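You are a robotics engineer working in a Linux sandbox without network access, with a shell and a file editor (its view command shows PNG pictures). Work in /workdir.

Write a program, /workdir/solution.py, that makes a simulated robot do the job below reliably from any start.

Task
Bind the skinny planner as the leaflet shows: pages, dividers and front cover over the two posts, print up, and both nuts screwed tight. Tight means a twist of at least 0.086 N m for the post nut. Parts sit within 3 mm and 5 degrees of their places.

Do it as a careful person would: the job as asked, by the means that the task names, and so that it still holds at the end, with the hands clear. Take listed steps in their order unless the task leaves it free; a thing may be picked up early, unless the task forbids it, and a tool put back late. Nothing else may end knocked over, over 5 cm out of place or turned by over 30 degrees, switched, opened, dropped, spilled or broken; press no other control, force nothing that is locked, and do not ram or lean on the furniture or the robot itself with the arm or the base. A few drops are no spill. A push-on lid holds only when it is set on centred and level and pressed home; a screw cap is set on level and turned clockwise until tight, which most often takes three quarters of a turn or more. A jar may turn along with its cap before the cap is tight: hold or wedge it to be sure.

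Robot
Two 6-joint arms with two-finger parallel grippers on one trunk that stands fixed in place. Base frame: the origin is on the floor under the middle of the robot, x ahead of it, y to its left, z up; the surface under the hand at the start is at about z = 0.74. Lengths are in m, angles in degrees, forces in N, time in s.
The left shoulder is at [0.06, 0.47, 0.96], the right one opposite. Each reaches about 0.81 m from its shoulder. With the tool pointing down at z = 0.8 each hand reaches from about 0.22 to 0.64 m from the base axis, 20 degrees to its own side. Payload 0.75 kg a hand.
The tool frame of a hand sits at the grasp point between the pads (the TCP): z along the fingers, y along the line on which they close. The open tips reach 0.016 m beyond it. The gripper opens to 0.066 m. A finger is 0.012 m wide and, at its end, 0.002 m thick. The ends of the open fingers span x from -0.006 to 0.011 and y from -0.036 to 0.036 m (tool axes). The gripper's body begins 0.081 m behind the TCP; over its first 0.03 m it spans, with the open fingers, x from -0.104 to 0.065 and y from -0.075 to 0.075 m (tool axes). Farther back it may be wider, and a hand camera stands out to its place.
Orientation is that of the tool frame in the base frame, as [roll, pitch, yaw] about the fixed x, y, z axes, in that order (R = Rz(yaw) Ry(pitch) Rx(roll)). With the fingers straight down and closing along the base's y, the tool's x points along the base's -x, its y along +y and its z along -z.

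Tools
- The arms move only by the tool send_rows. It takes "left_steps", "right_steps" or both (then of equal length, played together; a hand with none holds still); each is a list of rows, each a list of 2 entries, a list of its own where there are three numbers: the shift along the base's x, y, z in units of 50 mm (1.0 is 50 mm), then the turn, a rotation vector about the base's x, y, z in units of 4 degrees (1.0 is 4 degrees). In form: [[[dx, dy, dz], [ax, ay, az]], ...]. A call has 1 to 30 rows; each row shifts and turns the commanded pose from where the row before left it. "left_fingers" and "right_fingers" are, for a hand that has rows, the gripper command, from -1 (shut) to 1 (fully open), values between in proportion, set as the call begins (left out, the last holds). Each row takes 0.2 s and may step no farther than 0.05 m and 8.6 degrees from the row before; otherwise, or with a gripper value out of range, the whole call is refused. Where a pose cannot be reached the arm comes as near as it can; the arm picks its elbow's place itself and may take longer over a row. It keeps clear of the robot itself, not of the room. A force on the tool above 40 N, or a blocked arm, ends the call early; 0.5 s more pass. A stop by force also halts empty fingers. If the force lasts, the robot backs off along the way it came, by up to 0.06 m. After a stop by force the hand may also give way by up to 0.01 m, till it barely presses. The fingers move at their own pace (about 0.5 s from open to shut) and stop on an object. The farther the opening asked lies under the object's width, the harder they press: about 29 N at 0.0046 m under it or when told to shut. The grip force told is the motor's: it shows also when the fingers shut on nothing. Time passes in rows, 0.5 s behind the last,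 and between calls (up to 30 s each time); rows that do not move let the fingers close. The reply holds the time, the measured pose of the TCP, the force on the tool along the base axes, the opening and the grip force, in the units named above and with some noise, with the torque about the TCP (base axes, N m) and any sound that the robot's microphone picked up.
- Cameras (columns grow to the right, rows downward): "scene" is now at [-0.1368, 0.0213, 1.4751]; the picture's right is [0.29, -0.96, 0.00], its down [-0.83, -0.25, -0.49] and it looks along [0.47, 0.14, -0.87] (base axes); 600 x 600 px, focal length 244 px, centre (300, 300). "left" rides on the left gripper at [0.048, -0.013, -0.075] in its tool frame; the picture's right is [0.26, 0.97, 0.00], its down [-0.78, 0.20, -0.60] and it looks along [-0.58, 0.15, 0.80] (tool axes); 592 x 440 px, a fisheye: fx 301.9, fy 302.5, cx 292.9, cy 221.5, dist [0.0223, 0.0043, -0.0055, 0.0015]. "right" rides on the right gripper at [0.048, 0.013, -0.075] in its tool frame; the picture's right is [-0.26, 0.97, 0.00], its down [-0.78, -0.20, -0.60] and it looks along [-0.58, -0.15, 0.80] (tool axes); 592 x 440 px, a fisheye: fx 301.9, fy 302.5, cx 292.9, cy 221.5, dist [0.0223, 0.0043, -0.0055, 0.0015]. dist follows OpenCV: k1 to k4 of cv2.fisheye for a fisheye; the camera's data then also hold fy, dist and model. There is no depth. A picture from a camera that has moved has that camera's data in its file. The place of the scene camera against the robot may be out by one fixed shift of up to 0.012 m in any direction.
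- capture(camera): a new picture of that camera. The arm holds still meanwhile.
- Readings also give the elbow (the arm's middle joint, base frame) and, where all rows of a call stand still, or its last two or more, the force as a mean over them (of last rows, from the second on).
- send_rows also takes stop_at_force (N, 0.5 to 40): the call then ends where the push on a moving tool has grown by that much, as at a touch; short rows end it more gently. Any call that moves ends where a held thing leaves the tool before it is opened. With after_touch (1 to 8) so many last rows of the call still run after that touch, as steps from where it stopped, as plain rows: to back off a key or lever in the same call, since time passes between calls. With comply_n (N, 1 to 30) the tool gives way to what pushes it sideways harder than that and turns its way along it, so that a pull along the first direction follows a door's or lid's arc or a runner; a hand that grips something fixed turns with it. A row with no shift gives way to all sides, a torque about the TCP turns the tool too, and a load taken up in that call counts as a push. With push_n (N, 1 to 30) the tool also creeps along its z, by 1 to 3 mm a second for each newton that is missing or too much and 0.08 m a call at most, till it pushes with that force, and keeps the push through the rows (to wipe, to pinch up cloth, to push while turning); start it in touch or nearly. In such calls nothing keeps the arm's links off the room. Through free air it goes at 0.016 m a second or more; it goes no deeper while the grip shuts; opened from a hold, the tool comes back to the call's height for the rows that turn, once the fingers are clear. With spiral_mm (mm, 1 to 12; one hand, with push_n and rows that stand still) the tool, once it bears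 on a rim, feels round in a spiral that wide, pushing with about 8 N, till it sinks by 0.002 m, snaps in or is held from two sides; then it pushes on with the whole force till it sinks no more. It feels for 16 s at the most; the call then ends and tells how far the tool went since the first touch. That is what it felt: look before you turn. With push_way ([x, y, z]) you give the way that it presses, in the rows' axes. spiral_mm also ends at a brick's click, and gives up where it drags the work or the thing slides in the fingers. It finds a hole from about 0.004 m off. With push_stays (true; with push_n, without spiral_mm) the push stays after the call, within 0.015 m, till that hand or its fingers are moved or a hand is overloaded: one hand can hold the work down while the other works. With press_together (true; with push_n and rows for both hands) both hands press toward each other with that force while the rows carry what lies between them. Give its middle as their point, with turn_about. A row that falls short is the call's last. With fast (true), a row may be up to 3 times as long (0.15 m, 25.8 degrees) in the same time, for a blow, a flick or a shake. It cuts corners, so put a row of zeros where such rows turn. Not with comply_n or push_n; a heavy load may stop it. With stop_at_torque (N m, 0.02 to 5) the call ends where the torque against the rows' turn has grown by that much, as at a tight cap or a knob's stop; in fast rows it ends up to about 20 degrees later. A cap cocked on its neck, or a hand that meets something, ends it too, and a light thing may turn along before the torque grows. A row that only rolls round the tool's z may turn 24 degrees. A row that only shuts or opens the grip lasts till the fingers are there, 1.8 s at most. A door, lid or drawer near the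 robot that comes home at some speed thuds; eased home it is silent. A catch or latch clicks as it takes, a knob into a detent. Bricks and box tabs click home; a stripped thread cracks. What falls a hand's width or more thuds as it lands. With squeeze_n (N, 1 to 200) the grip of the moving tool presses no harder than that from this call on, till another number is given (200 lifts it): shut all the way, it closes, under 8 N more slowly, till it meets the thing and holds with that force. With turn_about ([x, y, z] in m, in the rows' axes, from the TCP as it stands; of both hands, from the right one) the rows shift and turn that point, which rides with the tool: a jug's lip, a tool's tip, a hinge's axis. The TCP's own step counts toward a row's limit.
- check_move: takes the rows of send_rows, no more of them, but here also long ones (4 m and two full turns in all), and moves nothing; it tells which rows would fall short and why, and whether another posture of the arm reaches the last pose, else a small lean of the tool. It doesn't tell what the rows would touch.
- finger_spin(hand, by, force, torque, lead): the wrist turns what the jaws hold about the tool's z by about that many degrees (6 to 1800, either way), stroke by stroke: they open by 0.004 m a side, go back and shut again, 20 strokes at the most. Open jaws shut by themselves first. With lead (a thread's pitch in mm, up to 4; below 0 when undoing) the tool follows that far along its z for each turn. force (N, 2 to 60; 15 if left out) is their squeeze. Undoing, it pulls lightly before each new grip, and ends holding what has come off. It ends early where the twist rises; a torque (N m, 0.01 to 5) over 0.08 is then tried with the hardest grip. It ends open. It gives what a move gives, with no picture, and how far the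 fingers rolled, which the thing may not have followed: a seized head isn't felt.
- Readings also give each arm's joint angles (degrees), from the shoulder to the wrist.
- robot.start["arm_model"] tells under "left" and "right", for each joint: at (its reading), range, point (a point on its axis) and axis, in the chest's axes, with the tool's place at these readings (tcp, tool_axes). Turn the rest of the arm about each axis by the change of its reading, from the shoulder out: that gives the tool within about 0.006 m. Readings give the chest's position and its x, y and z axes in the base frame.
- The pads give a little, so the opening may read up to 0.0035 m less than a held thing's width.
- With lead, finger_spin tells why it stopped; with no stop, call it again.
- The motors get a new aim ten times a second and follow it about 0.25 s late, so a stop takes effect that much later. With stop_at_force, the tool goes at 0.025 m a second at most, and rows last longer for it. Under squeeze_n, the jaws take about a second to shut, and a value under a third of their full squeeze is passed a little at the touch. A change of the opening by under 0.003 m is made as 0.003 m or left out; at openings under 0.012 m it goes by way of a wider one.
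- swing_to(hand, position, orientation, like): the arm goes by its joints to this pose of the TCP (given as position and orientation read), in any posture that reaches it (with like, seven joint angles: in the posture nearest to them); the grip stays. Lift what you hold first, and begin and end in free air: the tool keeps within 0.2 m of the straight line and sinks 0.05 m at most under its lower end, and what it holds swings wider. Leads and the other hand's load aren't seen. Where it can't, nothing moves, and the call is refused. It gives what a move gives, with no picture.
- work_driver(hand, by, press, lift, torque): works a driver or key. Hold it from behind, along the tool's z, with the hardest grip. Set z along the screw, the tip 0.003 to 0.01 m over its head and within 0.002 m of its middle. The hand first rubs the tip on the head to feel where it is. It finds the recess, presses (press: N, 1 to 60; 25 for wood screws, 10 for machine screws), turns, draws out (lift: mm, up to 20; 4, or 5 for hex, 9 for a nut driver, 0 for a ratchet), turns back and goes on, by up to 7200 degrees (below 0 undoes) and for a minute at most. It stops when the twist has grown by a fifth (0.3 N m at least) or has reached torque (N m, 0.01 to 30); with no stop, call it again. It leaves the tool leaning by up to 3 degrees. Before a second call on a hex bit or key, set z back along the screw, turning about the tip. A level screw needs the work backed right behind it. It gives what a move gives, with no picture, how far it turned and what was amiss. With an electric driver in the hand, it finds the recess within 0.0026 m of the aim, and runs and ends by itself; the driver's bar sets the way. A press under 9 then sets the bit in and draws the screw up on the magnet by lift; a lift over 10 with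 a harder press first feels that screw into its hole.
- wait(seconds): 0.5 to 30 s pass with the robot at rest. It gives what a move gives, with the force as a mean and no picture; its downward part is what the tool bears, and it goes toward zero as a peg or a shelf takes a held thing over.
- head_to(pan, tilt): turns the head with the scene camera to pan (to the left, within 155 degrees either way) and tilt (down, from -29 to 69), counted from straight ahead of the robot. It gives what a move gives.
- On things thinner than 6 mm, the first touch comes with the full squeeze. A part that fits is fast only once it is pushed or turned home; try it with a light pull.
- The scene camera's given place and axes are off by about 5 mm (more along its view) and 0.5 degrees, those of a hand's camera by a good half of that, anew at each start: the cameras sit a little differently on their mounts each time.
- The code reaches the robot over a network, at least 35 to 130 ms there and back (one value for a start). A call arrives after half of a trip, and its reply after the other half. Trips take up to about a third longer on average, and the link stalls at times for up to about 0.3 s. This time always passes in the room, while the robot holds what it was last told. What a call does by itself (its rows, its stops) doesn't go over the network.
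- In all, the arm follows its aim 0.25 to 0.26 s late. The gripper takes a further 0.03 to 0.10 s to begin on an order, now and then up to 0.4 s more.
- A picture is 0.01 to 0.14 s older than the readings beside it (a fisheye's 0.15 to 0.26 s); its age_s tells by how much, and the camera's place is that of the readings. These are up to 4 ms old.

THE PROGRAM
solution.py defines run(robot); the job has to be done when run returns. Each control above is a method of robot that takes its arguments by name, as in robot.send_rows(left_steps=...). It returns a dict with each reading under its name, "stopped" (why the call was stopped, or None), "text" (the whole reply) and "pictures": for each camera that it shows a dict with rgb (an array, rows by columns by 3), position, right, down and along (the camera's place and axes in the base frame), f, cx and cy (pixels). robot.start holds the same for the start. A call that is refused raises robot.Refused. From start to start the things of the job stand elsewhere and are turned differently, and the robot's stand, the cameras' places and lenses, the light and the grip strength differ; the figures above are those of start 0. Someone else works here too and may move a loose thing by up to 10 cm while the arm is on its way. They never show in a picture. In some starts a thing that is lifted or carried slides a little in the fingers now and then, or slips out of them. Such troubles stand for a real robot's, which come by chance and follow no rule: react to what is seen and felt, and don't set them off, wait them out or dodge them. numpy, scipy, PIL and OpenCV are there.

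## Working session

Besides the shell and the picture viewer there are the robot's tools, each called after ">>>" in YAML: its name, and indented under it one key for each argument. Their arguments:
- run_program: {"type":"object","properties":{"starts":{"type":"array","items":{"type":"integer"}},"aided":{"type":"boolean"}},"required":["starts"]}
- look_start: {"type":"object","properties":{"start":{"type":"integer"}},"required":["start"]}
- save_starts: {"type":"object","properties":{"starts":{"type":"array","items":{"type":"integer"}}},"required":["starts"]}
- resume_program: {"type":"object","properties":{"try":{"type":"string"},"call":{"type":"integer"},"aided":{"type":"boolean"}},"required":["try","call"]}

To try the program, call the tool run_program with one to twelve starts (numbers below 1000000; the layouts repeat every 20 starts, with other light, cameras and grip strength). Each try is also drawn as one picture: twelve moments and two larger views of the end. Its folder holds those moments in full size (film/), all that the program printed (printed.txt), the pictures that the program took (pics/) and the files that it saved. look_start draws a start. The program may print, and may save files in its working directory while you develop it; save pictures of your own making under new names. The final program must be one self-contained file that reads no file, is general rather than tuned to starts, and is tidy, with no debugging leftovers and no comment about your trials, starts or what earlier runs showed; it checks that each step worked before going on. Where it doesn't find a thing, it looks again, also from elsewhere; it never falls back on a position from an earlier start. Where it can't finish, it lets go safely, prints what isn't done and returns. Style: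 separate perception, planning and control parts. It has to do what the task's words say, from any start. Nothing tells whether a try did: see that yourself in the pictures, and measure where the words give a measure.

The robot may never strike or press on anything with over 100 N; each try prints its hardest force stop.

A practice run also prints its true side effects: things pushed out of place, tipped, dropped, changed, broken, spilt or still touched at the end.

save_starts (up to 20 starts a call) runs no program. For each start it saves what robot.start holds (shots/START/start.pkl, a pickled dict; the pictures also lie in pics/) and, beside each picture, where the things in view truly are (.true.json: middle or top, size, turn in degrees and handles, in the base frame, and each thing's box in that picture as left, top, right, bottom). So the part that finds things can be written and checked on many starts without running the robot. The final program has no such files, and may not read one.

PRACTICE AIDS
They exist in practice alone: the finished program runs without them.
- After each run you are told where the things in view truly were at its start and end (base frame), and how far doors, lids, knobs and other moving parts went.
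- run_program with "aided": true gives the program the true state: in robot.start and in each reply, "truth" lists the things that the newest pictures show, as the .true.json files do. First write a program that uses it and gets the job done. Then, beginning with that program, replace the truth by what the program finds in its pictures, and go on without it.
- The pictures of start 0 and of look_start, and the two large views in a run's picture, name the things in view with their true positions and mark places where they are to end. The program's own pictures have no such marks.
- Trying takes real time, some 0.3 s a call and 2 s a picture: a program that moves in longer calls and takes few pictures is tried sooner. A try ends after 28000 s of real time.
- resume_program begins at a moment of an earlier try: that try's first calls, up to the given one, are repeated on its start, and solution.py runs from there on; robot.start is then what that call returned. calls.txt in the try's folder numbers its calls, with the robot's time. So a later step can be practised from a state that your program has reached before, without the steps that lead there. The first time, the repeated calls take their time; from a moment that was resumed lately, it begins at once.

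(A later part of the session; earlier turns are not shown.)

```bash
cd /workdir; wc -l src/*; cat src/j_task.py
```

```text
   121 src/a_head.py
   199 src/b_edges.py
   128 src/c_fit.py
   107 src/d_find.py
   282 src/e_sight.py
   172 src/f_model.py
   324 src/g_plan.py
   212 src/h_arm.py
   138 src/i_find.py
   521 src/j_task.py
  2204 total
# ======================================================================================
# Control: the job
# ======================================================================================

@dataclass
class Load:
    """A part in the hand, with the tool's pose in its frame and the place that it came from."""
    part: Part
    grip: np.ndarray
    origin: np.ndarray


class Binder(Crew):
    """Does the job step by step. Each step checks its result and raises Setback if it's amiss."""
    ATTEMPTS = 10
    SHEET_SQUEEZE, FULL_SQUEEZE = 15, 200
    PLANNER_VIEWS = [shift(-25 * MM, -85 * MM), shift(-10 * MM, 70 * MM)]

    def __init__(self, robot):
        super().__init__(robot)
        self.builder = None
        self.load = None
        self.lost_at = {}
        self.failed_picks = Counter()
        self.is_planner_lost = False
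        self.twist_stops = {}
        self.nuts_tight = set()

    # ---- Taking and putting down

    def is_allowed(self, part, leg):
        """Whether the robot would let the arms go through a leg and the one after it."""
        if leg.onward is not None and not self.is_allowed(part, leg.onward):
            return False
        start, end = (spot @ grip_at(part, leg.hold, full_depth(part)) for spot in (leg.start, leg.end))
        return self.use(leg.arm).accepts(lifted(start), start, lifted(start), lifted(end), end)

    def choose_leg(self, part, place, goal, visited, is_measured):
        """The best leg that is allowed. A sheet that can't be taken as it lies is dragged."""
        arms = [arm for arm in self.arms if arm.model.landmarks]
        legs = plan_route(self.bench, self.builder, arms, part, place, goal, visited)
        if part is not NUT:
            if self.bench.is_propped(place):
                return None
            drags = plan_drags(self.bench, arms, part, place, place[:2, 2])
            legs = chain(drags, legs) if self.failed_picks[part] > 2 else chain(legs, drags) if is_measured else legs
        return next((leg for leg in legs if self.is_allowed(part, leg)), None)

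    def look_near(self, part, place):
        """Yields places of a part round its last. By the planner, a sheet may stand propped against the posts."""
        yield from self.look_round(part, place)
        for _ in range(2):
            if part is not NUT and apart(place, self.bench.planner) < 85 * MM:
                self.draw_planner_clear()
                yield from self.look_round(part, place)

    def whereabouts(self, part):
        """Yields places of a loose part: near where it was lost, where it was seen, then anywhere."""
        if part in self.lost_at:
            yield from self.look_near(part, self.lost_at.pop(part))
        known = self.bench.places[part]
        while known:
            place = known.pop(0)
            yield place
            yield from self.look_near(part, place)
        yield from self.hunt(part)

    def approach(self, part, goal, visited):
        """Brings a hand above the part, ready for the next leg of its way; gives that leg and the picture."""
        for place in self.whereabouts(part):
            for is_measured in (False, True, True, True):
                leg = self.choose_leg(part, place, goal, visited, is_measured)
                if leg is None:
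                    place = None if is_measured else self.inspect(part, place)
                else:
                    leg.arm.travel(leg.start @ grip_at(part, leg.hold, full_depth(part)))
                    picture = leg.arm.look()
                    place = self.measure(picture, part, leg.start)
                    if place is not None and is_near(place, leg.start, 10 * MM, 5 * DEG):
                        leg.start = place
                        return leg, picture
                if place is None:
                    break
        raise Setback(f"the {part.name} can't be found or reached")

    def pick(self, part, leg):
        """Takes the part. Where the ground leaves little room, the fingertips come down on it."""
        arm, bench, place = self.arm, self.bench, leg.start
        depth = free_depth(bench, part, place, leg.hold)
        grip, deeper = (grip_at(part, leg.hold, depth + more) for more in (0, 2 * MM))
        touches = depth < 4 * MM and bench.bears(place @ deeper, opening_for(part))
        grip = deeper if touches else grip
        goal, up = place @ grip, (levelled(place) if part is NUT else place)[:3, 2]
        bench.places[part].insert(0, place)
        self.failed_picks[part] += 1
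        arm.grip(opening_for(part))
        arm.move(shift(*27 * MM * up) @ goal, pace=8 * MM, rest=1, trust=0.7)
        arm.move(shift(*14 * MM * up) @ goal, pace=4 * MM, rest=1, trust=0.5)
        if part is NUT or (depth < 4 * MM and not touches):
            arm.settle(arm.angles_for(goal), lambda: is_near(arm.tool, goal, 1.3 * MM))
        else:
            arm.move(goal, pace=3 * MM, rest=1, trust=0.0)
        if abs((arm.tool - goal)[2, 3]) > 4.5 * MM or apart(arm.tool, goal) > (4 if part is NUT else 8) * MM:
            raise Setback(f"the fingers didn't get down round the {part.name}")
        grip[[0, 2], 3] = (inverse(place) @ arm.tool)[[0, 2], 3]
        arm.grip(0, squeeze_n=self.FULL_SQUEEZE if part is NUT else self.SHEET_SQUEEZE)
        if not arm.holds(part):
            raise Setback(f"the fingers didn't close on the {part.name}")
        self.load, self.failed_picks[part] = Load(part, grip, bench.places[part].pop(0)), 0
        arm.rise()

    def drag(self, part, leg):
        """Draws a sheet along with the shut fingers pressed on its face; gives its new place."""
        arm, bench = self.use(leg.arm), self.bench
        start, end = (place @ grip_at(part, leg.hold, part.thickness / 2) for place in (leg.start, leg.end))
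        flat_z = bench.stack_z if part is bench.top else bench.ground(end[None, :3, 3])[0] + part.thickness
        end, press = at_height(end, flat_z + TIP_DEPTH - part.thickness / 2), shift(z=-7 * MM)
        arm.travel(start)
        arm.grip(0)
        arm.move(shift(z=16 * MM) @ start, pace=8 * MM, rest=1, trust=0.7)
        way = (start, shift(*0.6 * (start - end)[:2, 3]) @ end, end)
        arm.move(*[press @ tool for tool in way], pace=2.5 * MM, rest=1, trust=0.0)
        arm.relax()
        arm.rise()
        arm.grip(FULL_OPENING)
        return levelled(leg.end, flat_z)

    def look_with_load(self):
        """Measures how the load sits in the fingers, and gives the picture with the load masked.

        A nut can be too dark to measure there; it's then taken to sit as it did.
        """
        arm, load = self.arm, self.load
        picture = arm.look()
        fit = sight_held(picture, load.part, arm.tool @ inverse(load.grip))
        if not arm.holds(load.part) or fit is None and load.part is not NUT:
            raise Setback(f"the {load.part.name} isn't in the fingers as it was taken")
        if fit is not None:
            load.grip = inverse(fit.place) @ arm.tool
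        hide_part(picture, load.part, arm.tool @ inverse(load.grip))
        return picture

    def let_go(self):
        self.arm.grip(self.arm.opening + 20 * MM)
        self.load = None
        self.arm.rise()
        self.arm.grip(FULL_OPENING)

    def lower_and_let_go(self, place, gap):
        """Lets the load go `gap` above its place, or higher where the fingertips need the room."""
        part, goal = self.load.part, place @ self.load.grip
        rise = max(gap, 0.5 * MM - self.bench.headroom(goal, part))
        self.arm.move(shift(z=rise) @ goal, pace=3 * MM, rest=2, trust=0.0)
        self.bench.places[part].insert(0, place)
        self.let_go()

    def put_down(self, place):
        self.arm.move(shift(z=14 * MM) @ place @ self.load.grip, pace=8 * MM)
        self.lower_and_let_go(place, 1 * MM)

    def fetch(self, part, goal):
        """Gets the part into the builder's hand, by way of a relay where it's out of that arm's reach.

        Tells whether it did; it doesn't for a sheet that turns out to be on the posts already.
        """
        visited = []
        for _ in range(5):
            leg, picture = self.approach(part, goal, visited)
            if part is not NUT and self.note_if_bound(picture, part, leg.start):
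                return False
            if leg.is_drag:
                self.failed_picks[part] = 0
                self.bench.places[part].insert(0, self.drag(part, leg))
                continue
            self.pick(part, leg)
            if leg.onward is None:
                return True
            visited.append(leg.start)
            self.arm.travel(leg.end @ self.load.grip)
            self.look_with_load()
            self.put_down(leg.end)
        raise Setback(f"the {part.name} doesn't get nearer to the planner")

    def recover(self):
        """Frees the hand: a part that it still holds goes back, a lost one is expected under it."""
        arm, load, bench = self.arm, self.load, self.bench
        if load is not None:
            if arm.holds(load.part):
                spots = [bench.resting_pose(load.part, load.origin), *bench.relay_spots(load.part)]
                spots = (spot for spot in spots if spot is not None and strain(arm.model, spot @ load.grip) < np.inf)
                spot = next(spots, load.origin)
                arm.travel(spot @ load.grip)
                return self.put_down(spot)
            self.lost_at[load.part] = bench.landing(load.part, arm.tool @ inverse(load.grip))
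        if arm is not None and (load is not None or arm.opening < FULL_OPENING - 3 * MM):
            self.let_go()

    # ---- The planner

    def sight_planner(self, picture):
        """Measures the planner anew, and tells whether the picture shows it about where it was."""
        bench, known = self.bench, self.bench.planner
        fit = sight_stack(picture, bench.top, known)
        self.is_planner_lost = fit is None
        if fit is not None:
            bench.note_planner(self.learn_from(picture, fit, bench.stack_z))
        return fit is not None and is_near(bench.planner, known, 12 * MM, 6 * DEG)

    def find_planner_if_lost(self):
        if self.is_planner_lost:
            self.is_planner_lost = False
            self.bench.note_planner(self.find(self.bench.top))

    def draw_planner_clear(self):
        """Draws the planner away from behind its spine, so that what leans on the posts there falls flat."""
        bench = self.bench
        legs = plan_drags(bench, [self.builder], bench.top, bench.planner, -bench.planner[:2, 1])
        leg = next((leg for leg in legs if self.is_allowed(bench.top, leg)), None)
        if leg is not None:
            bench.planner = self.drag(bench.top, leg)
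            self.sight_planner(self.arm.look())

    def make_room(self):
        """Slides the planner away from the trunk where the hand would have no room to turn over a post."""
        bench = self.bench
        lack = NEAREST_POST_X - min(post[0, 3] for post in bench.posts())
        if lack <= 0:
            return
        arm, way = self.use(self.builder), shift(lack + 20 * MM)
        grips = [grip_at(bench.top, end, 12 * MM) for end in ENDS]
        grip = min(grips, key=lambda grip: strain(arm.model, bench.planner @ grip))
        arm.travel(bench.planner @ grip)
        if not self.sight_planner(arm.look()):
            raise Setback("the planner isn't where it was")
        arm.move(shift(z=14 * MM) @ bench.planner @ grip, pace=8 * MM)
        arm.move(bench.planner @ grip, pace=3 * MM, rest=1, trust=0.0)
        arm.grip(0, squeeze_n=self.SHEET_SQUEEZE)
        if not arm.holds(bench.top):
            raise Setback("the fingers didn't close on the planner")
        arm.move(way @ arm.tool, pace=4 * MM, rest=1, trust=0.0)
        bench.planner = way @ bench.planner
        self.let_go()
        if not self.sight_planner(arm.look()):
            raise Setback("the planner didn't get to where it was slid")

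    def post_frame(self, picture, posts, must_see):
        """The planner's frame at the height of the posts' ends, with these posts where the picture shows them.

        Where it doesn't show them, they are taken to be in the middle of their holes, unless they must be seen.
        """
        frame = shift(z=POST_TOP_Z - self.bench.stack_z) @ self.bench.planner
        fit = sight_posts(picture, frame, posts)
        return levelled(fit.place) if fit.support > 0.5 else None if must_see else frame

    # ---- The sheets

    def note_if_bound(self, picture, part, place):
        """Tells whether the sheet lies flat on the others with both posts in its holes, and notes it."""
        seat = at_height(self.bench.planner, self.bench.stack_z + part.thickness)
        rise = (place - seat)[2, 3]
        if not is_near(place, seat, 60 * MM, 45 * DEG) or abs(rise) > 2 * MM or tilt_of(place) > 3 * DEG:
            return False
        enough = 0.3 if is_near(place, seat, 4 * MM, 3 * DEG) else 0.5
        if sight_posts(picture, levelled(place, POST_TOP_Z + rise), POSTS).support < enough:
            return False
        self.bench.bind(part, place)
        return True

    def thread_sheet(self):
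        """Brings the held sheet's holes over the posts and lets it down onto the planner."""
        arm, load, bench = self.arm, self.load, self.bench
        holes, blind_looks = POSTS - [0, 0, load.part.thickness], 0
        for _ in range(7):
            tool = at_height(bench.planner, POST_TOP_Z + load.part.thickness) @ load.grip
            views = [tool @ view for view in self.PLANNER_VIEWS if strain(arm.model, tool @ view) < np.inf] or [tool]
            arm.travel(views[blind_looks % len(views)])
            picture = self.look_with_load()
            if abs(load.grip[2, 1]) > np.sin(4 * DEG):
                raise Setback(f"the {load.part.name} sits askew between the fingers")
            frame = self.post_frame(picture, POSTS, blind_looks < 2) if self.sight_planner(picture) else None
            if frame is None:
                blind_looks += 1
                continue
            above = frame @ shift(z=load.part.thickness)
            arm.set_on(shift(z=-2 * MM) @ above @ load.grip, carry(inverse(load.grip), holes))
            self.look_with_load()
            depths = frame[2, 3] - carry(arm.tool @ inverse(load.grip), holes)[:, 2]
            is_on_stack = carry(arm.tool, finger_ends(arm.opening))[:, 2].min() < bench.stack_z + 1.5 * MM
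            if depths.min() > 1.8 * MM and (depths.mean() > 3.2 * MM or is_on_stack):
                seat = at_height(above, bench.planner[2, 3] + load.part.thickness)
                return self.lower_and_let_go(seat, 2.5 * MM)
        raise Setback(f"the {load.part.name} didn't go onto the posts")

    def press_home(self, part):
        """Pushes a sheet that hangs on the posts down them, with the fingertips between its holes."""
        arm, bench = self.arm, self.bench
        seat = at_height(bench.planner @ shift(*POSTS.mean(0)), bench.stack_z + part.thickness)
        tools = [seat @ flat_pose(0, 0, 0, yaw * DEG) @ grip_at(part, shift(3 * MM), 0) for yaw in (90, -90)]
        tool = min(tools, key=lambda tool: strain(arm.model, tool))
        view = arm.tool
        arm.grip(24 * MM)
        arm.travel(tool)
        arm.move(shift(z=14 * MM) @ tool, pace=8 * MM, rest=1, trust=0.5)
        arm.move(tool, pace=2 * MM, rest=2, trust=0.0)
        arm.travel(view)
        arm.grip(FULL_OPENING)

    def bind_sheet(self, part):
        bench = self.bench
        self.find_planner_if_lost()
        if not self.fetch(part, at_height(bench.planner, POST_TOP_Z + part.thickness)):
            return
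        self.thread_sheet()
        for attempt in range(3):
            picture = self.arm.look()
            place = self.measure(picture, part, bench.places[part][0])
            if place is not None and self.note_if_bound(picture, part, place):
                return
            if attempt == 2 or place is None or not bench.hangs_on_posts(part, place):
                raise Setback(f"the {part.name} doesn't lie flat on the planner")
            self.press_home(part)

    # ---- The nuts

    def view_of_post(self, post, tool, attempt):
        """A pose above the tool's from which the camera sees a post and most of the planner."""
        centre = self.bench.planner[:2, 3] * 0.4 + self.bench.posts()[post][:2, 3] * 0.6
        above = pose(tool[:3, :3], [*centre, TRAVEL_Z + (10 + 15 * (attempt % 2)) * MM])
        return above @ shift(x=-25 * MM)

    def set_nut(self, post):
        """Sets the held nut on a post, down to the start of the thread."""
        arm, load, bench = self.arm, self.load, self.bench
        for attempt in range(7):
            goal = nut_goal(arm.model, bench.posts()[post]) @ load.grip
            arm.travel(self.view_of_post(post, goal, attempt))
            picture = self.look_with_load()
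            frame = self.post_frame(picture, POSTS[[post]], attempt < 2) if self.sight_planner(picture) else None
            if frame is None:
                continue
            aside = flat_pose(0, 0, 0, attempt * 120 * DEG) @ shift(0.6 * MM * (attempt > 1))
            end = frame @ shift(*POSTS[post]) @ aside
            goal = at_height(nut_goal(arm.model, end), end[2, 3] + NUT.thickness - 2 * MM) @ load.grip
            arm.set_on(goal, carry(inverse(load.grip), [[0, 0, -NUT.thickness]]))
            if (arm.tool - goal)[2, 3] > -1 * MM:
                arm.wiggle()
            if (arm.tool - goal)[2, 3] < -0.2 * MM:
                self.load, bench.thread_left[post], self.twist_stops[post] = None, THREAD_ANGLE, 0
                return
        raise Setback("the nut didn't go onto its post")

    def nut_place(self, post):
        """Where the nut is on its post, going by the thread that is left."""
        gap = THREAD_LENGTH * max(self.bench.thread_left[post], 0) / THREAD_ANGLE
        return at_height(nut_goal(self.builder.model, self.bench.posts()[post]), NUT_SEAT_Z + gap)

    def has_nut(self, post):
        """Looks whether a nut was set on a post and is there."""
        if post not in self.bench.thread_left:
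            return False
        arm = self.use(self.builder)
        for attempt in range(4):
            arm.travel(self.view_of_post(post, self.nut_place(post) @ DOWN, attempt))
            picture = arm.look()
            if self.sight_planner(picture) and shows_nut(picture, self.nut_place(post)):
                return True
        if self.is_planner_lost:
            raise Setback("the planner isn't where it was")
        del self.bench.thread_left[post]
        return False

    def straddle_nut(self, post, stroke):
        """Brings the open fingers down round a nut on its post, and tells whether they have it between their pads."""
        arm, bench = self.arm, self.bench
        angles = arm.angles_for(stroke_stance(arm.model, bench.planner, post, stroke) @ STROKE_GRIP)
        arm.grip(opening_for(NUT))
        arm.roll(angles[5] - arm.angles[5])
        arm.run_up(angles, 0.6)
        for _ in range(4):
            arm.relax()
            picture = arm.look()
            fit = sight_round_post(picture, bench.top, bench.planner, POSTS[post])
            top = self.nut_place(post)[2, 3]
            if fit is None or not shows_nut(picture, at_height(fit.place @ shift(*POSTS[post]), top)):
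                return False
            bench.note_planner(fit.place)
            nut = sight_nut_face(picture, self.nut_place(post))
            stance = stroke_stance(arm.model, bench.planner, post, stroke)
            tool = pose(stance[:3, :3], [*nut[:2, 3], NUT_SEAT_Z + fit.place[2, 3] - bench.stack_z]) @ STROKE_GRIP
            if (np.abs(inverse(tool) @ arm.tool)[:3, 3] < STROKE_LEEWAY).all():
                return True
            arm.settle(arm.angles_for(tool), lambda: is_near(arm.tool, tool, 1.3 * MM))
        arm.relax()
        return True

    def face_nut(self, post, stroke):
        """Gets ready for a stroke, with a look from above if the planner has moved since the last."""
        if not (self.straddle_nut(post, stroke) or self.has_nut(post) and self.straddle_nut(post, stroke)):
            raise Setback("the nut isn't between the fingers")

    def turn_nut(self, post, stroke, home=None):
        """One clockwise stroke with the nut; tells whether the twist has ended it.

        A stroke drags the planner along a little. Given a home, the post is drawn back towards it.
        """
        arm, bench = self.arm, self.bench
        arm.grip(0, squeeze_n=self.FULL_SQUEEZE)
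        if not arm.holds(NUT):
            raise Setback("the fingers didn't close on the nut on its post")
        gripped = arm.tool
        if stroke.bears_on_cover:
            arm.grip(NUT.width + 4 * MM)
            arm.move(shift(z=STROKE_DEPTH - NUT.thickness - 1 * MM) @ arm.tool, pace=1.5 * MM, trust=0.0)
        arm.press(stroke.press)
        if stroke.bears_on_cover:
            arm.grip(0)
        start = arm.angles[5]
        is_stopped = arm.twist(stroke.angle, stroke.step, stroke.torque)
        bench.thread_left[post] -= start - arm.angles[5]
        bench.turned_nut = post
        arm.relax()
        if home is not None:
            way = np.clip((home - bench.posts()[post] + gripped - arm.tool)[:2, 3], -12 * MM, 12 * MM)
            if np.linalg.norm(way) > 6 * MM:
                arm.move(shift(*way) @ arm.tool, pace=3 * MM, rest=1, trust=0.0)
                arm.relax()
            bench.planner = shift(*(arm.tool - gripped)[:2, 3]) @ bench.planner
        arm.grip(NUT.width + 6 * MM)
        arm.move(shift(z=9 * MM) @ arm.tool, trust=0.0)
        return is_stopped

    def run_down(self, post, home):
        """Spins the nut down its thread till it's nearly seated, or till the twist keeps rising."""
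        left, stops = self.bench.thread_left, 0
        for _ in range(12):
            if left[post] < 120 * DEG or stops == 2:
                return
            self.face_nut(post, RUN_DOWN)
            stroke = replace(RUN_DOWN, angle=min(RUN_DOWN.angle, left[post] - 90 * DEG))
            stops = stops + 1 if self.turn_nut(post, stroke, home) else 0
        raise Setback("the planner turns along with the nut")

    def tighten(self, post):
        """Turns the nut on till the twist has ended two strokes, then twice with all that the grip can give.

        With the fingertips pressing the stack, the nut goes about three quarters of a turn past its seat.
        A stroke in which the planner turns along doesn't count, and the press is raised.
        """
        left, stops, press, full_twists = self.bench.thread_left, self.twist_stops, SNUG_UP.press, 0
        self.face_nut(post, SNUG_UP)
        while full_twists < 2:
            if left[post] < -900 * DEG or press > 32:
                raise Setback("the nut doesn't get tight")
            stroke = SNUG_UP if left[post] > -210 * DEG else FEEL_FOR_END if stops[post] < 2 else FULL_TWIST
            is_stopped = self.turn_nut(post, replace(stroke, press=press))
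            counted = left[post]
            self.face_nut(post, SNUG_UP)
            if left[post] > counted + 8 * DEG:
                press += 3
            else:
                stops[post] += is_stopped and stroke is FEEL_FOR_END and counted < -310 * DEG
                full_twists += stroke is FULL_TWIST

    def fit_nut(self, post):
        self.find_planner_if_lost()
        self.make_room()
        home = self.bench.posts()[post]
        if not self.has_nut(post):
            self.fetch(NUT, nut_goal(self.builder.model, home))
            self.set_nut(post)
            self.turn_nut(post, CATCH_THREAD)
            if not self.has_nut(post):
                raise Setback("the nut didn't stay on its post")
        self.run_down(post, home)
        self.tighten(post)
        if not self.has_nut(post):
            raise Setback("the nut isn't on its post")
        self.nuts_tight.add(post)

    # ---- The whole job

    def meet_planner(self):
        """Finds the back cover. The arm next to it will build the planner."""
        self.bench.planner = self.calibrate(BACK_COVER)
        self.builder = self.arm

    def meet_sheet(self, part):
        """Finds a sheet that hasn't been seen yet, and what lies round it."""
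        if not self.bench.places[part]:
            self.bench.places[part] = [self.calibrate(part)]
            self.survey(self.bench.places[part][0])

    def persist(self, step, *arguments):
        """Tries a step till it works, and tells whether it did."""
        for _ in range(self.ATTEMPTS):
            try:
                self.recover()
                step(*arguments)
                return True
            except (Setback, self.robot.Refused) as setback:
                print(f"Setback: {setback}.")
        return False

    def work(self):
        steps = [(self.meet_planner,)]
        steps += [(step, part) for step in (self.meet_sheet, self.bind_sheet) for part in LEAFLET_ORDER]
        if all(self.persist(*step) for step in steps):
            for post in range(len(POSTS)):
                self.persist(self.fit_nut, post)
        self.persist(self.park)

    def undone(self):
        sheets = [f"the {part.name} not bound" for part in LEAFLET_ORDER if part not in self.bench.bound]
        return sheets + [f"nut {post + 1} not tight" for post in range(len(POSTS)) if post not in self.nuts_tight]


def run(robot):
    binder = Binder(robot)
    binder.work()
    undone = binder.undone()
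    print("Not done: " + ", ".join(undone) + "." if undone else "The planner is bound and both nuts are tight.")
```

```bash
cd /workdir; cat src/e_sight.py; cat src/h_arm.py
```

```text
WORK_AREA = (0.12, 0.62, -0.45, 0.85)
SHEET_SPREAD = [5 * MM] * 3 + [2 * DEG] * 3
SHEET_REACHES, NUT_REACHES = (12, 8, 5, 3, 2, 2), (6, 4, 3, 2, 2)
SURE, PLAUSIBLE = 0.8, 0.55


def area_round(place, reach):
    x, y = place[:2, 3]
    return x - reach, x + reach, y - reach, y + reach


def seen_at_height(picture, place, z):
    """The pose slid along its line of sight to the height z."""
    sight = (place - picture.pose)[:3, 3]
    return shift(*sight * (z - place[2, 3]) / sight[2]) @ place


def white_balance(picture):
    """The gains for red, green and blue that give the table its own hue in a view from afar."""
    image, shown = top_view(picture, TABLE_Z, WORK_AREA, 5 * MM)
    colours, table = image[shown], np.array(TABLE_COLOUR, float)
    for width in (0.5, 0.3, 0.15, 0.1, 0.1):
        distances = np.linalg.norm((contrast_features(colours) - contrast_features(table)) * [0.4, 1, 1], axis=1)
        table = np.average(colours, 0, np.exp(-0.5 * (distances / width) ** 2) + 1e-9)
    gains = TABLE_COLOUR / table
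    return np.clip(gains / gains.mean(), 0.75, 1.3)


def colour_misses(picture, colour):
    """How far a seen colour is from each sheet's own, under the exposure and glare that suit it best."""
    exposures, glares = np.array(list(product(np.geomspace(0.4, 2.5, 40), (0, 20, 40)))).T
    own = np.array([sheet.colour for sheet in LEAFLET_ORDER])[:, None]
    shades = contrast_features(np.minimum((own + glares[:, None]) * exposures[:, None], picture.ceiling))
    misses = np.linalg.norm(shades - contrast_features(colour), axis=2)
    return np.hypot(misses, 0.2 * np.log(exposures)).min(1)


def has_colour(picture, part, place):
    """Whether both halves of a plain sheet are about as near its colour as to another sheet's."""
    for side in (-1, 1) if part.is_plain else ():
        grid = [(x, side * y, 0) for x, y in product(range(-52, 53, 4), (10, 16, 22))]
        pixels = picture.pixels_of(carry(place, np.array([grid]) * MM))
        colours = picture.sample(pixels)[picture.shows(pixels)]
        if len(colours) > 10:
            darker = colours[colours.sum(1) <= np.percentile(colours.sum(1), 70)]
            misses = colour_misses(picture, np.median(darker, 0))
            if misses[LEAFLET_ORDER.index(part)] > 1.3 * misses.min():
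                return False
    return True


def both_ends(*places):
    return [place @ end for place, end in product(places, ENDS)]


def sheet_candidates(picture, part, z, area, pitch, count):
    """Likely level poses of a sheet, best first; each may be turned end for end."""
    yaws = np.arange(0, 180 if part.is_plain else 360, 10) * DEG
    places = search(picture, part, z, area, pitch, yaws, 12)
    return [place for place in places if has_colour(picture, part, place)][:count]


def fit_lying(picture, part, place, spread, reaches):
    """Fits a sheet either way round. A poor fit may have caught some of the edges alone, so it's slid about."""
    fit = best_fit(picture, part.edges, both_ends(place), spread, reaches)
    across = [] if part.is_plain else [shift(y=y * MM) for y in (-14, 14, 40)]
    for slides in (across, [shift(x * MM) for x in range(-27, 28, 9)]):
        if slides and fit.support < SURE:
            slid = best_fit(picture, part.edges, both_ends(*[fit.place @ slide for slide in slides]), spread, reaches)
            fit = max(fit, slid, key=lambda fit: fit.support)
    return fit


def could_lie(part, place):
    """Whether a sheet's lowest corner is somewhere between the table and the posts' ends."""
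    return TABLE_Z - 10 * MM < part.underside(place)[:, 2].min() < POST_TOP_Z + 10 * MM


def fit_leaning(picture, part, place, reaches):
    """Fits a sheet that looks as if it lay about there, but may lean and lie higher or lower."""
    leans = [tipped(x * DEG, y * DEG) for x, y in product(range(-45, 46, 15), (-12, 0, 12))]
    starts = [seen_at_height(picture, place, z) @ lean for lean, z in product(leans, (0.746, 0.758, 0.770, 0.782))]
    for survivors in (6, 1):
        fits = [fit_edges(picture, part.edges, start, [6 * MM] * 3 + [8 * DEG] * 3, reaches) for start in starts]
        fits = sorted(fits, key=lambda fit: (not could_lie(part, fit.place), -fit.support))[:survivors]
        starts = both_ends(*[fit.place @ shift(x * MM) for fit in fits for x in (-8, 0, 8)])
    return fits[0]


def spot_sheets(picture, part, z, area, enough, may_lean=False):
    """Where a picture taken from afar shows the sheet, likeliest first."""
    spread, reaches = [8 * MM, 8 * MM, 5 * MM, 1 * DEG, 1 * DEG, 5 * DEG], (5, 3, 2, 2)
    candidates = sheet_candidates(picture, part, z, area, 3 * MM, 4)
    fits = [fit_lying(picture, part, place, spread, reaches) for place in candidates]
    if may_lean and all(fit.support < SURE for fit in fits):
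        fits += [fit_leaning(picture, part, place, reaches) for place in candidates[:2]]
    places = []
    for fit in sorted(fits, key=lambda fit: -fit.support):
        place = levelled(seen_at_height(picture, fit.place, z))
        if fit.support > enough and all(apart(place, other) > 20 * MM for other in places):
            places.append(place)
    return places


def sight_sheet(picture, part, guess):
    """Measures a sheet that lies near the guess in a close picture, level or leaning; or None."""
    def measured(place):
        return fit_lying(picture, part, place, SHEET_SPREAD, SHEET_REACHES)

    def attempts():
        yield measured(guess)
        candidates = sheet_candidates(picture, part, guess[2, 3], area_round(guess, 0.17), 2.5 * MM, 3)
        yield from map(measured, candidates)
        leaning = (fit_leaning(picture, part, place, SHEET_REACHES) for place in [guess, *candidates[:2]])
        yield from (fit for fit in leaning if fit.support > SURE)

    fits = []
    for fit in attempts():
        if fit.support > PLAUSIBLE and could_lie(part, fit.place) and has_colour(picture, part, fit.place):
            fits.append(fit)
            if fit.support > SURE:
                break
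    return measured(max(fits, key=lambda fit: fit.support).place) if fits else None


def fit_level(picture, edges, places):
    """Fits something that is known to lie level and at the height of the places."""
    spread = [3 * MM, 3 * MM, 0.5 * MM, 0.3 * DEG, 0.3 * DEG, 3 * DEG]
    starts = [shift(x * MM, y * MM) @ place for place in places for x, y in product((0, -2, 2, -4, 4), repeat=2)]
    return best_fit(picture, edges, starts, spread, (4, 3, 2, 2))


def sight_stack(picture, top, known):
    """Measures the top sheet of the planner, which may have been slid since it was known; or None."""
    fit = fit_level(picture, top.edges, [known])
    if fit.support < SURE:
        spread = [6 * MM, 6 * MM, 0.7 * MM, 0.4 * DEG, 0.4 * DEG, 4 * DEG]
        for place in [known, *sheet_candidates(picture, top, known[2, 3], area_round(known, 0.17), 2.5 * MM, 4)]:
            place = levelled(fit_lying(picture, top, place, spread, SHEET_REACHES).place, known[2, 3])
            moved = fit_level(picture, top.edges, [place])
            is_likely = moved.support > SURE or is_near(place, known, 30 * MM, 20 * DEG)
            is_end_for_end = is_near(place @ ENDS[1], known, 8 * MM, 8 * DEG)
            if is_likely and not is_end_for_end and moved.support > fit.support + 0.1:
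                fit = moved
    return fit if fit.support > PLAUSIBLE else None


def sight_round_post(picture, top, known, post):
    """Measures the planner from close by a post, about which it may have swung; or None."""
    edges = top.edges[np.linalg.norm(top.edges[:, POINT] - post, axis=1) < 60 * MM]
    swings = [known @ shift(*post) @ flat_pose(0, 0, 0, yaw * DEG) @ shift(*-post) for yaw in (0, -5, -10, 5, -20)]
    for places in (swings[:1], swings[1:]):
        fit = fit_level(picture, edges, places)
        if fit.support > SURE:
            return fit
    return None


def sight_held(picture, part, guess):
    """Measures a part in the fingers, where it may have slid since it was at the guess; or None."""
    if part is NUT:
        slides = [shift(z=z * MM) for z in (-2, -4, -6)]
        spread, reaches, enough = [1 * MM, 1 * MM, 0.5 * MM, 1e-3, 1e-3, 1e-4], NUT_REACHES, 0.3
    else:
        leans = [tipped(x * DEG, y * DEG) for x, y in ((0, 0), (0, -7), (0, 7), (-9, 0), (9, 0))]
        slides = [shift(x * MM, 0, z * MM) @ lean for x, z, lean in product((-7, 0, 7), (0, -6), leans)]
        spread, reaches, enough = [3 * MM] * 3 + [3 * DEG] * 3, SHEET_REACHES, PLAUSIBLE
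    fit = fit_edges(picture, part.edges, guess, spread, reaches)
    if fit.support < SURE:
        slid = best_fit(picture, part.edges, [guess @ slide for slide in slides], spread, reaches)
        fit = slid if slid.support > fit.support + 0.05 else fit
    return fit if fit.support > enough else None


def sight_posts(picture, top, posts):
    """Measures posts that stand in the holes of the top sheet; the fit is level with their ends."""
    eye = carry(inverse(top), picture.pose[:3, 3])
    edges = np.vstack([post_edges(post, eye) for post in posts])
    starts = [top @ shift(x * MM, y * MM) for x, y in ((0, 0), (0.6, 0), (-0.6, 0), (0, 0.6), (0, -0.6))]
    spread = [1 * MM, 1 * MM, 0.05 * MM, 1e-4, 1e-4, 1 * DEG if len(posts) > 1 else 1e-4]
    return best_fit(picture, edges, starts, spread, (3, 2, 2))


def ring_candidates(picture, z, area, pitch, feature, bands, sides, count):
    """Level poses of spots where a feature of the colour is greater in one band of radii than in the other.

    Of twelve sides, the given number with the least contrast count. The best spots come first.
    """
    image, shown = top_view(picture, z, area, pitch)
    values = feature(*np.moveaxis(np.maximum(image, 0) + 10, -1, 0))
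    x, y = np.meshgrid(*[np.arange(-int(15 * MM / pitch), int(15 * MM / pitch) + 1) * pitch / MM] * 2)
    radius, sector = np.hypot(x, y), np.floor(np.arctan2(y, x) / (30 * DEG)) % 12
    contrasts = []
    for k in range(12):
        ring, beside = ((sector == k) & (low < radius) & (radius < high) for low, high in bands)
        contrasts.append(under(values, (ring / ring.sum() - beside / beside.sum()).astype(np.float32)))
    scores = np.sort(contrasts, 0)[:sides].mean(0) * cv2.erode(shown.astype(np.uint8), (radius < 5).astype(np.uint8))
    return [flat_pose(x, y, z, 0) for row, column, x, y in peaks(scores, area, pitch, 15 * MM, count)
            if scores[row, column] > 0.25]


def brass_spots(picture, z, area, pitch, sides):
    bands = (2.5, 6.5), (10, 15)
    return ring_candidates(picture, z, area, pitch, lambda red, _, blue: np.log(red / blue), bands, sides, 6)


def spot_nuts(picture, z, area):
    """Where a picture taken from afar shows nuts, likeliest first."""
    return brass_spots(picture, z, area, 1.2 * MM, 2)


def fit_upright_nut(picture, spot):
    starts = [seen_at_height(picture, spot, spot[2, 3] + rise * MM) for rise in (0, -7, 7)]
    spread = [3 * MM] * 3 + [1e-3, 1e-3, 1e-4]
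    return best_fit(picture, np.vstack([NUT.edges, NUT_BORE]), starts, spread, NUT_REACHES)


def stripes_at(picture, spot):
    """How plainly the picture shows parallel stripes round a spot, from 0 to 1, and their direction."""
    image, _ = top_view(picture, spot[2, 3], area_round(spot, 3.1 * MM), 0.25 * MM)
    slope_x, slope_y = np.gradient(np.log(np.maximum(image[..., 0], 0) + 10))
    doubled = ((slope_x + 1j * slope_y) ** 2) / np.sqrt(slope_x ** 2 + slope_y ** 2 + 1e-6)
    return abs(doubled.sum()) / (np.abs(doubled).sum() + 1e-6), np.angle(-doubled.sum()) / 2


def fit_nuts_on_side(picture, spots):
    """Yields fits of nuts that lie on their sides at the spots, which shows by their knurls."""
    red, _, blue = np.moveaxis(np.maximum(picture.image, 0) + 10, -1, 0)
    brass = copy(picture)
    brass.image = np.dstack([100 * np.clip(np.log(red / blue), 0.4, 0.9)] * 3)
    for spot in spots:
        plainness, yaw = stripes_at(picture, spot)
        if plainness > 0.4:
            middle = seen_at_height(picture, spot, spot[2, 3] - 3 * MM) @ flat_pose(0, 0, 0, yaw)
            place = middle @ tipped(0, np.pi / 2) @ shift(z=NUT.thickness / 2)
            edges = nut_side_edges(carry(inverse(place), picture.pose[:3, 3]))
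            starts = [place @ shift(0, y * MM, z * MM) for y, z in product((0, -1, 1, -2, 2), (0, -1, 1))]
            yield best_fit(brass, edges, starts, [2 * MM] * 3 + [2 * DEG, 1e-3, 1e-4], NUT_REACHES[1:])


def sight_nuts(picture, guess, reach):
    """Measures the nuts within `reach` of the guess in a close picture, nearest first and turned like it.

    A nut that glints has no colour, but it still has its dark bore.
    """
    z, area = guess[2, 3], area_round(guess, reach + 15 * MM)
    bores = ring_candidates(picture, z, area, 0.6 * MM, lambda red, *_: np.log(red), ((3.5, 6.5), (0.5, 2.2)), 2, 5)
    upright = [fit_upright_nut(picture, spot) for spot in bores + brass_spots(picture, z, area, 0.6 * MM, 6)]
    on_side = fit_nuts_on_side(picture, brass_spots(picture, z, area, 0.6 * MM, 2))
    places = []
    for fit in [*on_side, *sorted(upright, key=lambda fit: -fit.support)]:
        is_as_guessed = is_on_side(guess) and is_on_side(fit.place) and apart(fit.place, guess) < 25 * MM
        enough = 0.35 if is_as_guessed else PLAUSIBLE
        if fit.support > enough and all(apart(fit.place, other) > 12 * MM for other in places):
            flipped = min((fit.place @ flip for flip in NUT_FLIPS), key=lambda place: turn_between(place, guess))
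            places.append(flipped if is_on_side(flipped) else flat_pose(*fit.place[:3, 3], yaw_of(guess)))
    return sorted(places, key=lambda place: apart(place, guess))


def shows_nut(picture, place):
    """Whether the top face of a nut at this place would have the colour or the glint of brass."""
    pixels = picture.pixels_of(carry(place, [circle_edges(0, 0, 5, count=24)[:, POINT]]))
    red, _, blue = np.maximum(picture.sample(pixels)[picture.shows(pixels)], 0).T
    brass = np.maximum(np.log((red + 10) / (blue + 10)), (red - 130) / 100)
    return len(brass) > 6 and np.percentile(brass, 30) > 0.7


def sight_nut_face(picture, guess):
    """The pose of a nut's top face that is close to the guess; the guess where the picture doesn't tell."""
    starts = [guess @ shift(x * MM, y * MM) for x, y in ((0, 0), (1, 0), (-1, 0), (0, 1), (0, -1))]
    fit = best_fit(picture, NUT_FACE, starts, [1 * MM] * 3 + [1e-4] * 3, (4, 3, 2, 2))
    return seen_at_height(picture, fit.place, guess[2, 3]) if fit.support > 0.5 else guess


def spot_tray(picture, guesses):
    """The pose of a tray that lies near one of the guesses; or None. It's slid about till all sides fit."""
    spread, reaches = [5 * MM, 5 * MM, 1 * MM, 0.3 * DEG, 0.3 * DEG, 3 * DEG], (8, 5, 3, 2)
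    fit = best_fit(picture, TRAY_EDGES, [at_height(guess, TRAY_RIM_Z) for guess in guesses], spread, reaches)
    for x, y in ((0, 1), (1, 0), (0, 1)):
        slid = [levelled(fit.place @ shift(x * way, y * way), TRAY_RIM_Z) for way in np.arange(-56, 57, 7) * MM]
        fit = best_fit(picture, TRAY_EDGES, slid, spread, reaches)
    return levelled(fit.place, TRAY_RIM_Z) if fit.support > 0.7 else None
# ======================================================================================
# Control: one arm
# ======================================================================================

class Setback(Exception):
    """A step didn't work out as planned."""


def take_picture(robot, camera, gains=1.0):
    return Picture(robot.capture(camera=camera)["pictures"][camera], gains)


class Arm:
    """Moves one hand to true poses and takes pictures with its camera.

    A joint trails its aim by its friction, so each aim leads the wanted angle by that much.
    """
    FRICTION = np.array([0.3, 0.8, 0.55, 0.3, 0.35, 0.45]) * DEG
    RUN_UP = np.array([1.5, 1.5, 1.5, 1.5, -1.5, 1.5]) * DEG
    STIFFNESS = np.array([200.0, 200, 200, 40, 40, 40])
    SHOULDER, WRIST = np.eye(6)[[1, 5]]

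    def __init__(self, robot, hand):
        self.robot, self.hand = robot, hand
        start = robot.start
        chest = pose(nearest_rotation(np.array(start["chest axes"]).T), start["chest position"])
        self.chain = Chain(start["arm_model"][hand], chest)
        self.read(start)
        self.aim = solve_angles(self.chain.forward, pose(DOWN[:3, :3], start[hand + "_position"]), self.angles)[0]
        self.grip(FULL_OPENING)
        self.bias = self.aim - self.angles
        picture = take_picture(robot, hand)
        self.gains = white_balance(picture)
        self.told_mount = inverse(self.chain.forward(self.angles)[0]) @ picture.pose
        self.model = ArmModel(self.chain, self.told_mount)
        self.mounts = []

    @property
    def tool(self):
        return self.model.tool(self.angles)

    def read(self, reply):
        reading = pose(Rotation.from_euler("xyz", reply[self.hand + "_orientation"], degrees=True).as_matrix(),
                       reply[self.hand + "_position"])
        joints = np.radians(reply[self.hand + "_joint angles"])[self.chain.real]
        self.angles = solve_angles(self.chain.forward, reading, joints)[0]
        self.opening = reply[self.hand + "_grip_width"]
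        self.reply = reply

    def holds(self, part):
        return abs(self.opening - part.width + 1 * MM) < 3 * MM

    def look(self, learn_mount=False):
        """A picture taken at rest, with the camera's true pose and the fingers masked."""
        for _ in range(4):
            picture = take_picture(self.robot, self.hand, self.gains)
            reading = picture.pose @ inverse(self.told_mount)
            at_rest = is_near(reading, self.chain.forward(self.angles)[0], 0.35 * MM)
            self.angles = solve_angles(self.chain.forward, reading, self.angles)[0]
            if at_rest:
                break
        mount = fit_mount(picture, reading, self.opening) if learn_mount else None
        if mount is not None:
            self.mounts.append(mount[:3, 3])
            self.model.mount = pose(self.told_mount[:3, :3], np.median(self.mounts, 0))
        picture.pose = self.model.camera(self.angles)
        hide_fingers(picture, self.model.camera_in_tool(), self.opening)
        return picture

    def rows(self, aims):
        poses = [self.chain.forward(aim)[0] for aim in [self.aim, *aims]]
        steps = [difference(to, start) for start, to in zip(poses, poses[1:])]
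        rows = [[(step[:3] / (50 * MM)).tolist(), (step[3:] / (4 * DEG)).tolist()] for step in steps]
        return {self.hand + "_steps": rows}

    def short_steps(self, aims):
        """The aims, with more between them where a row would go too far. A mere roll may go farther."""
        steps = []
        for start, to in zip([self.aim, *aims], aims):
            if np.allclose(to[:5], start[:5], 0, 1e-7):
                rows = abs(to[5] - start[5]) / (23 * DEG)
            else:
                step = difference(self.chain.forward(to)[0], self.chain.forward(start)[0])
                rows = max(np.linalg.norm(step[:3]) / (45 * MM), np.linalg.norm(step[3:]) / (7.5 * DEG))
            steps += list(np.linspace(start, to, int(rows) + 2)[1:])
        return steps

    def send(self, aims, **options):
        """Plays the joint aims, one to a row; tells whether they ran to their end."""
        aims = self.short_steps(aims)
        for first in range(0, len(aims), 30):
            batch = aims[first:first + 30]
            self.read(self.robot.send_rows(**self.rows(batch), **options))
            self.aim = batch[-1]
            if self.reply["stopped"] or "commanded pose is now" in self.reply["text"]:
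                self.aim, self.bias = self.angles.copy(), np.zeros(6)
                return False
        return True

    def follow(self, path, rest=0, trust=1.0):
        """Takes the joints along a path. `trust` is how far the aim is then corrected by the readings."""
        lead = np.clip(self.aim - self.bias - self.angles, -self.FRICTION, self.FRICTION)
        aims = []
        for start, to in zip([self.angles, *path], path):
            lead = np.clip(lead + 4 * (to - start), -self.FRICTION, self.FRICTION)
            aims.append(to + lead + self.bias)
        if not self.send(aims + aims[-1:] * rest):
            raise Setback(f"the {self.hand} arm fell short ({self.reply['stopped'] or 'out of reach'})")
        self.bias = self.bias + trust * (path[-1] - self.angles)

    def angles_for(self, goal):
        angles = self.model.reach(goal)
        if angles is None:
            raise Setback(f"the {self.hand} arm can't reach {np.round(goal[:3, 3], 3)}")
        return angles

    def move(self, *goals, pace=30 * MM, rest=0, trust=1.0):
        """Goes in straight lines through the goals, by at most `pace` a row."""
        path = [self.angles]
        for goal in goals:
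            path += straight_path(self.model, path[-1], self.angles_for(goal), pace)
        self.follow(path[1:], rest, trust)

    def accepts(self, *goals):
        """Whether the robot would let the hand go through the goals."""
        path = [self.angles]
        for goal in goals:
            line = straight_path(self.model, path[-1], self.angles_for(goal), 50 * MM)
            path += line[::-(len(line) // (30 // len(goals)) + 1)][::-1]
        reply = self.robot.check_move(**self.rows([angles + self.bias for angles in path[1:]]))
        return "every row is in reach" in reply["text"]

    def rise(self, rest=0):
        """Goes straight up to the height for travelling."""
        if lifted(self.tool)[2, 3] > self.tool[2, 3] + 8 * MM:
            above = solve_angles(self.model.forward, lifted(self.tool), self.angles)[0]
            self.follow(straight_path(self.model, self.angles, above, 10 * MM), rest)

    def travel(self, tool):
        """Goes to the pose above the given one and comes to rest there."""
        self.rise()
        self.move(lifted(tool), rest=3)

    def run_up(self, angles, trust):
        """Comes to the angles from above with all joints moving, which lands them most alike."""
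        shares = (1, 1, 0.5, 0.25, 0.12, 0.05, 0)
        self.follow([angles - share * self.RUN_UP for share in shares], 3, trust)

    def settle(self, angles, is_there):
        """Runs up to the angles till the hand is there, or till it seems to rest on something."""
        bias = self.bias
        for trust in [0.6] + [0.4] * 11:
            self.run_up(angles, trust)
            if self.model.levers(angles) @ (self.bias - bias) < -6 * MM:
                self.bias = bias
                return
            if is_there():
                return

    def set_on(self, goal, points):
        """Brings points of the load (in the tool frame) through where the goal has them, to 3 mm deeper.

        The last stretch is made by the shoulder alone, so that no other joint can slip.
        """
        angles = self.angles_for(goal)
        upward = self.SHOULDER / self.model.forward(angles)[1][2, 1]

        def height():
            return (self.tool - goal)[2, 3]

        def is_there():
            arrival = self.model.tool(self.angles - height() * upward)
            misses = np.linalg.norm((carry(arrival, points) - carry(goal, points))[:, :2], axis=1)
            return misses.max() < 0.5 * MM and height() > 2.7 * MM

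        self.move(shift(z=22 * MM) @ goal)
        self.run_up(angles + 9 * MM * upward, 1.0)
        self.settle(angles + 5 * MM * upward, is_there)
        way = (height() + 3 * MM) * upward
        self.follow([self.angles - share * way for share in np.linspace(0.2, 1, 5)], 2, 0.0)

    def relax(self):
        """Takes the lead out of the aim, so that no joint is left on the verge of slipping."""
        self.send([self.angles + self.bias])

    def wiggle(self):
        """Rolls the wrist to and fro, so that a load that is pressed on a chamfer slips down it."""
        self.send([self.aim + roll * DEG * self.WRIST for roll in (-20, -40, -40, -20, 0, 20, 30, 20, 0, 0, 0)])

    def roll(self, angle):
        self.send([self.aim + angle * self.WRIST] * 2)

    def twist(self, angle, step, torque):
        """Rolls the wrist clockwise, by `step` a row; tells whether the torque's growth has ended that."""
        angle = min(angle, self.aim[5] - self.chain.limits[5, 0] - 5 * DEG)
        count = int(np.ceil(angle / step))
        aims = [self.aim - self.WRIST * angle * min(row / count, 1) for row in range(1, count + 3)]
        is_stopped = not self.send(aims, stop_at_torque=torque)
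        if is_stopped and "torque" not in str(self.reply["stopped"]):
            raise Setback(f"the {self.hand} wrist fell short ({self.reply['stopped'] or 'out of reach'})")
        return is_stopped

    def press(self, force):
        """Lets the soft joints press the tool down with a force, of which their friction takes a part."""
        give = force * self.chain.forward(self.angles)[1][2] / self.STIFFNESS
        self.send([self.angles + self.bias - give] * 3)

    def fingers(self, opening):
        return {self.hand + "_fingers": float(np.clip(2 * opening / FULL_OPENING - 1, -1, 1))}

    def grip(self, opening, **options):
        self.send([self.aim] * 3, **self.fingers(opening), **options)
```

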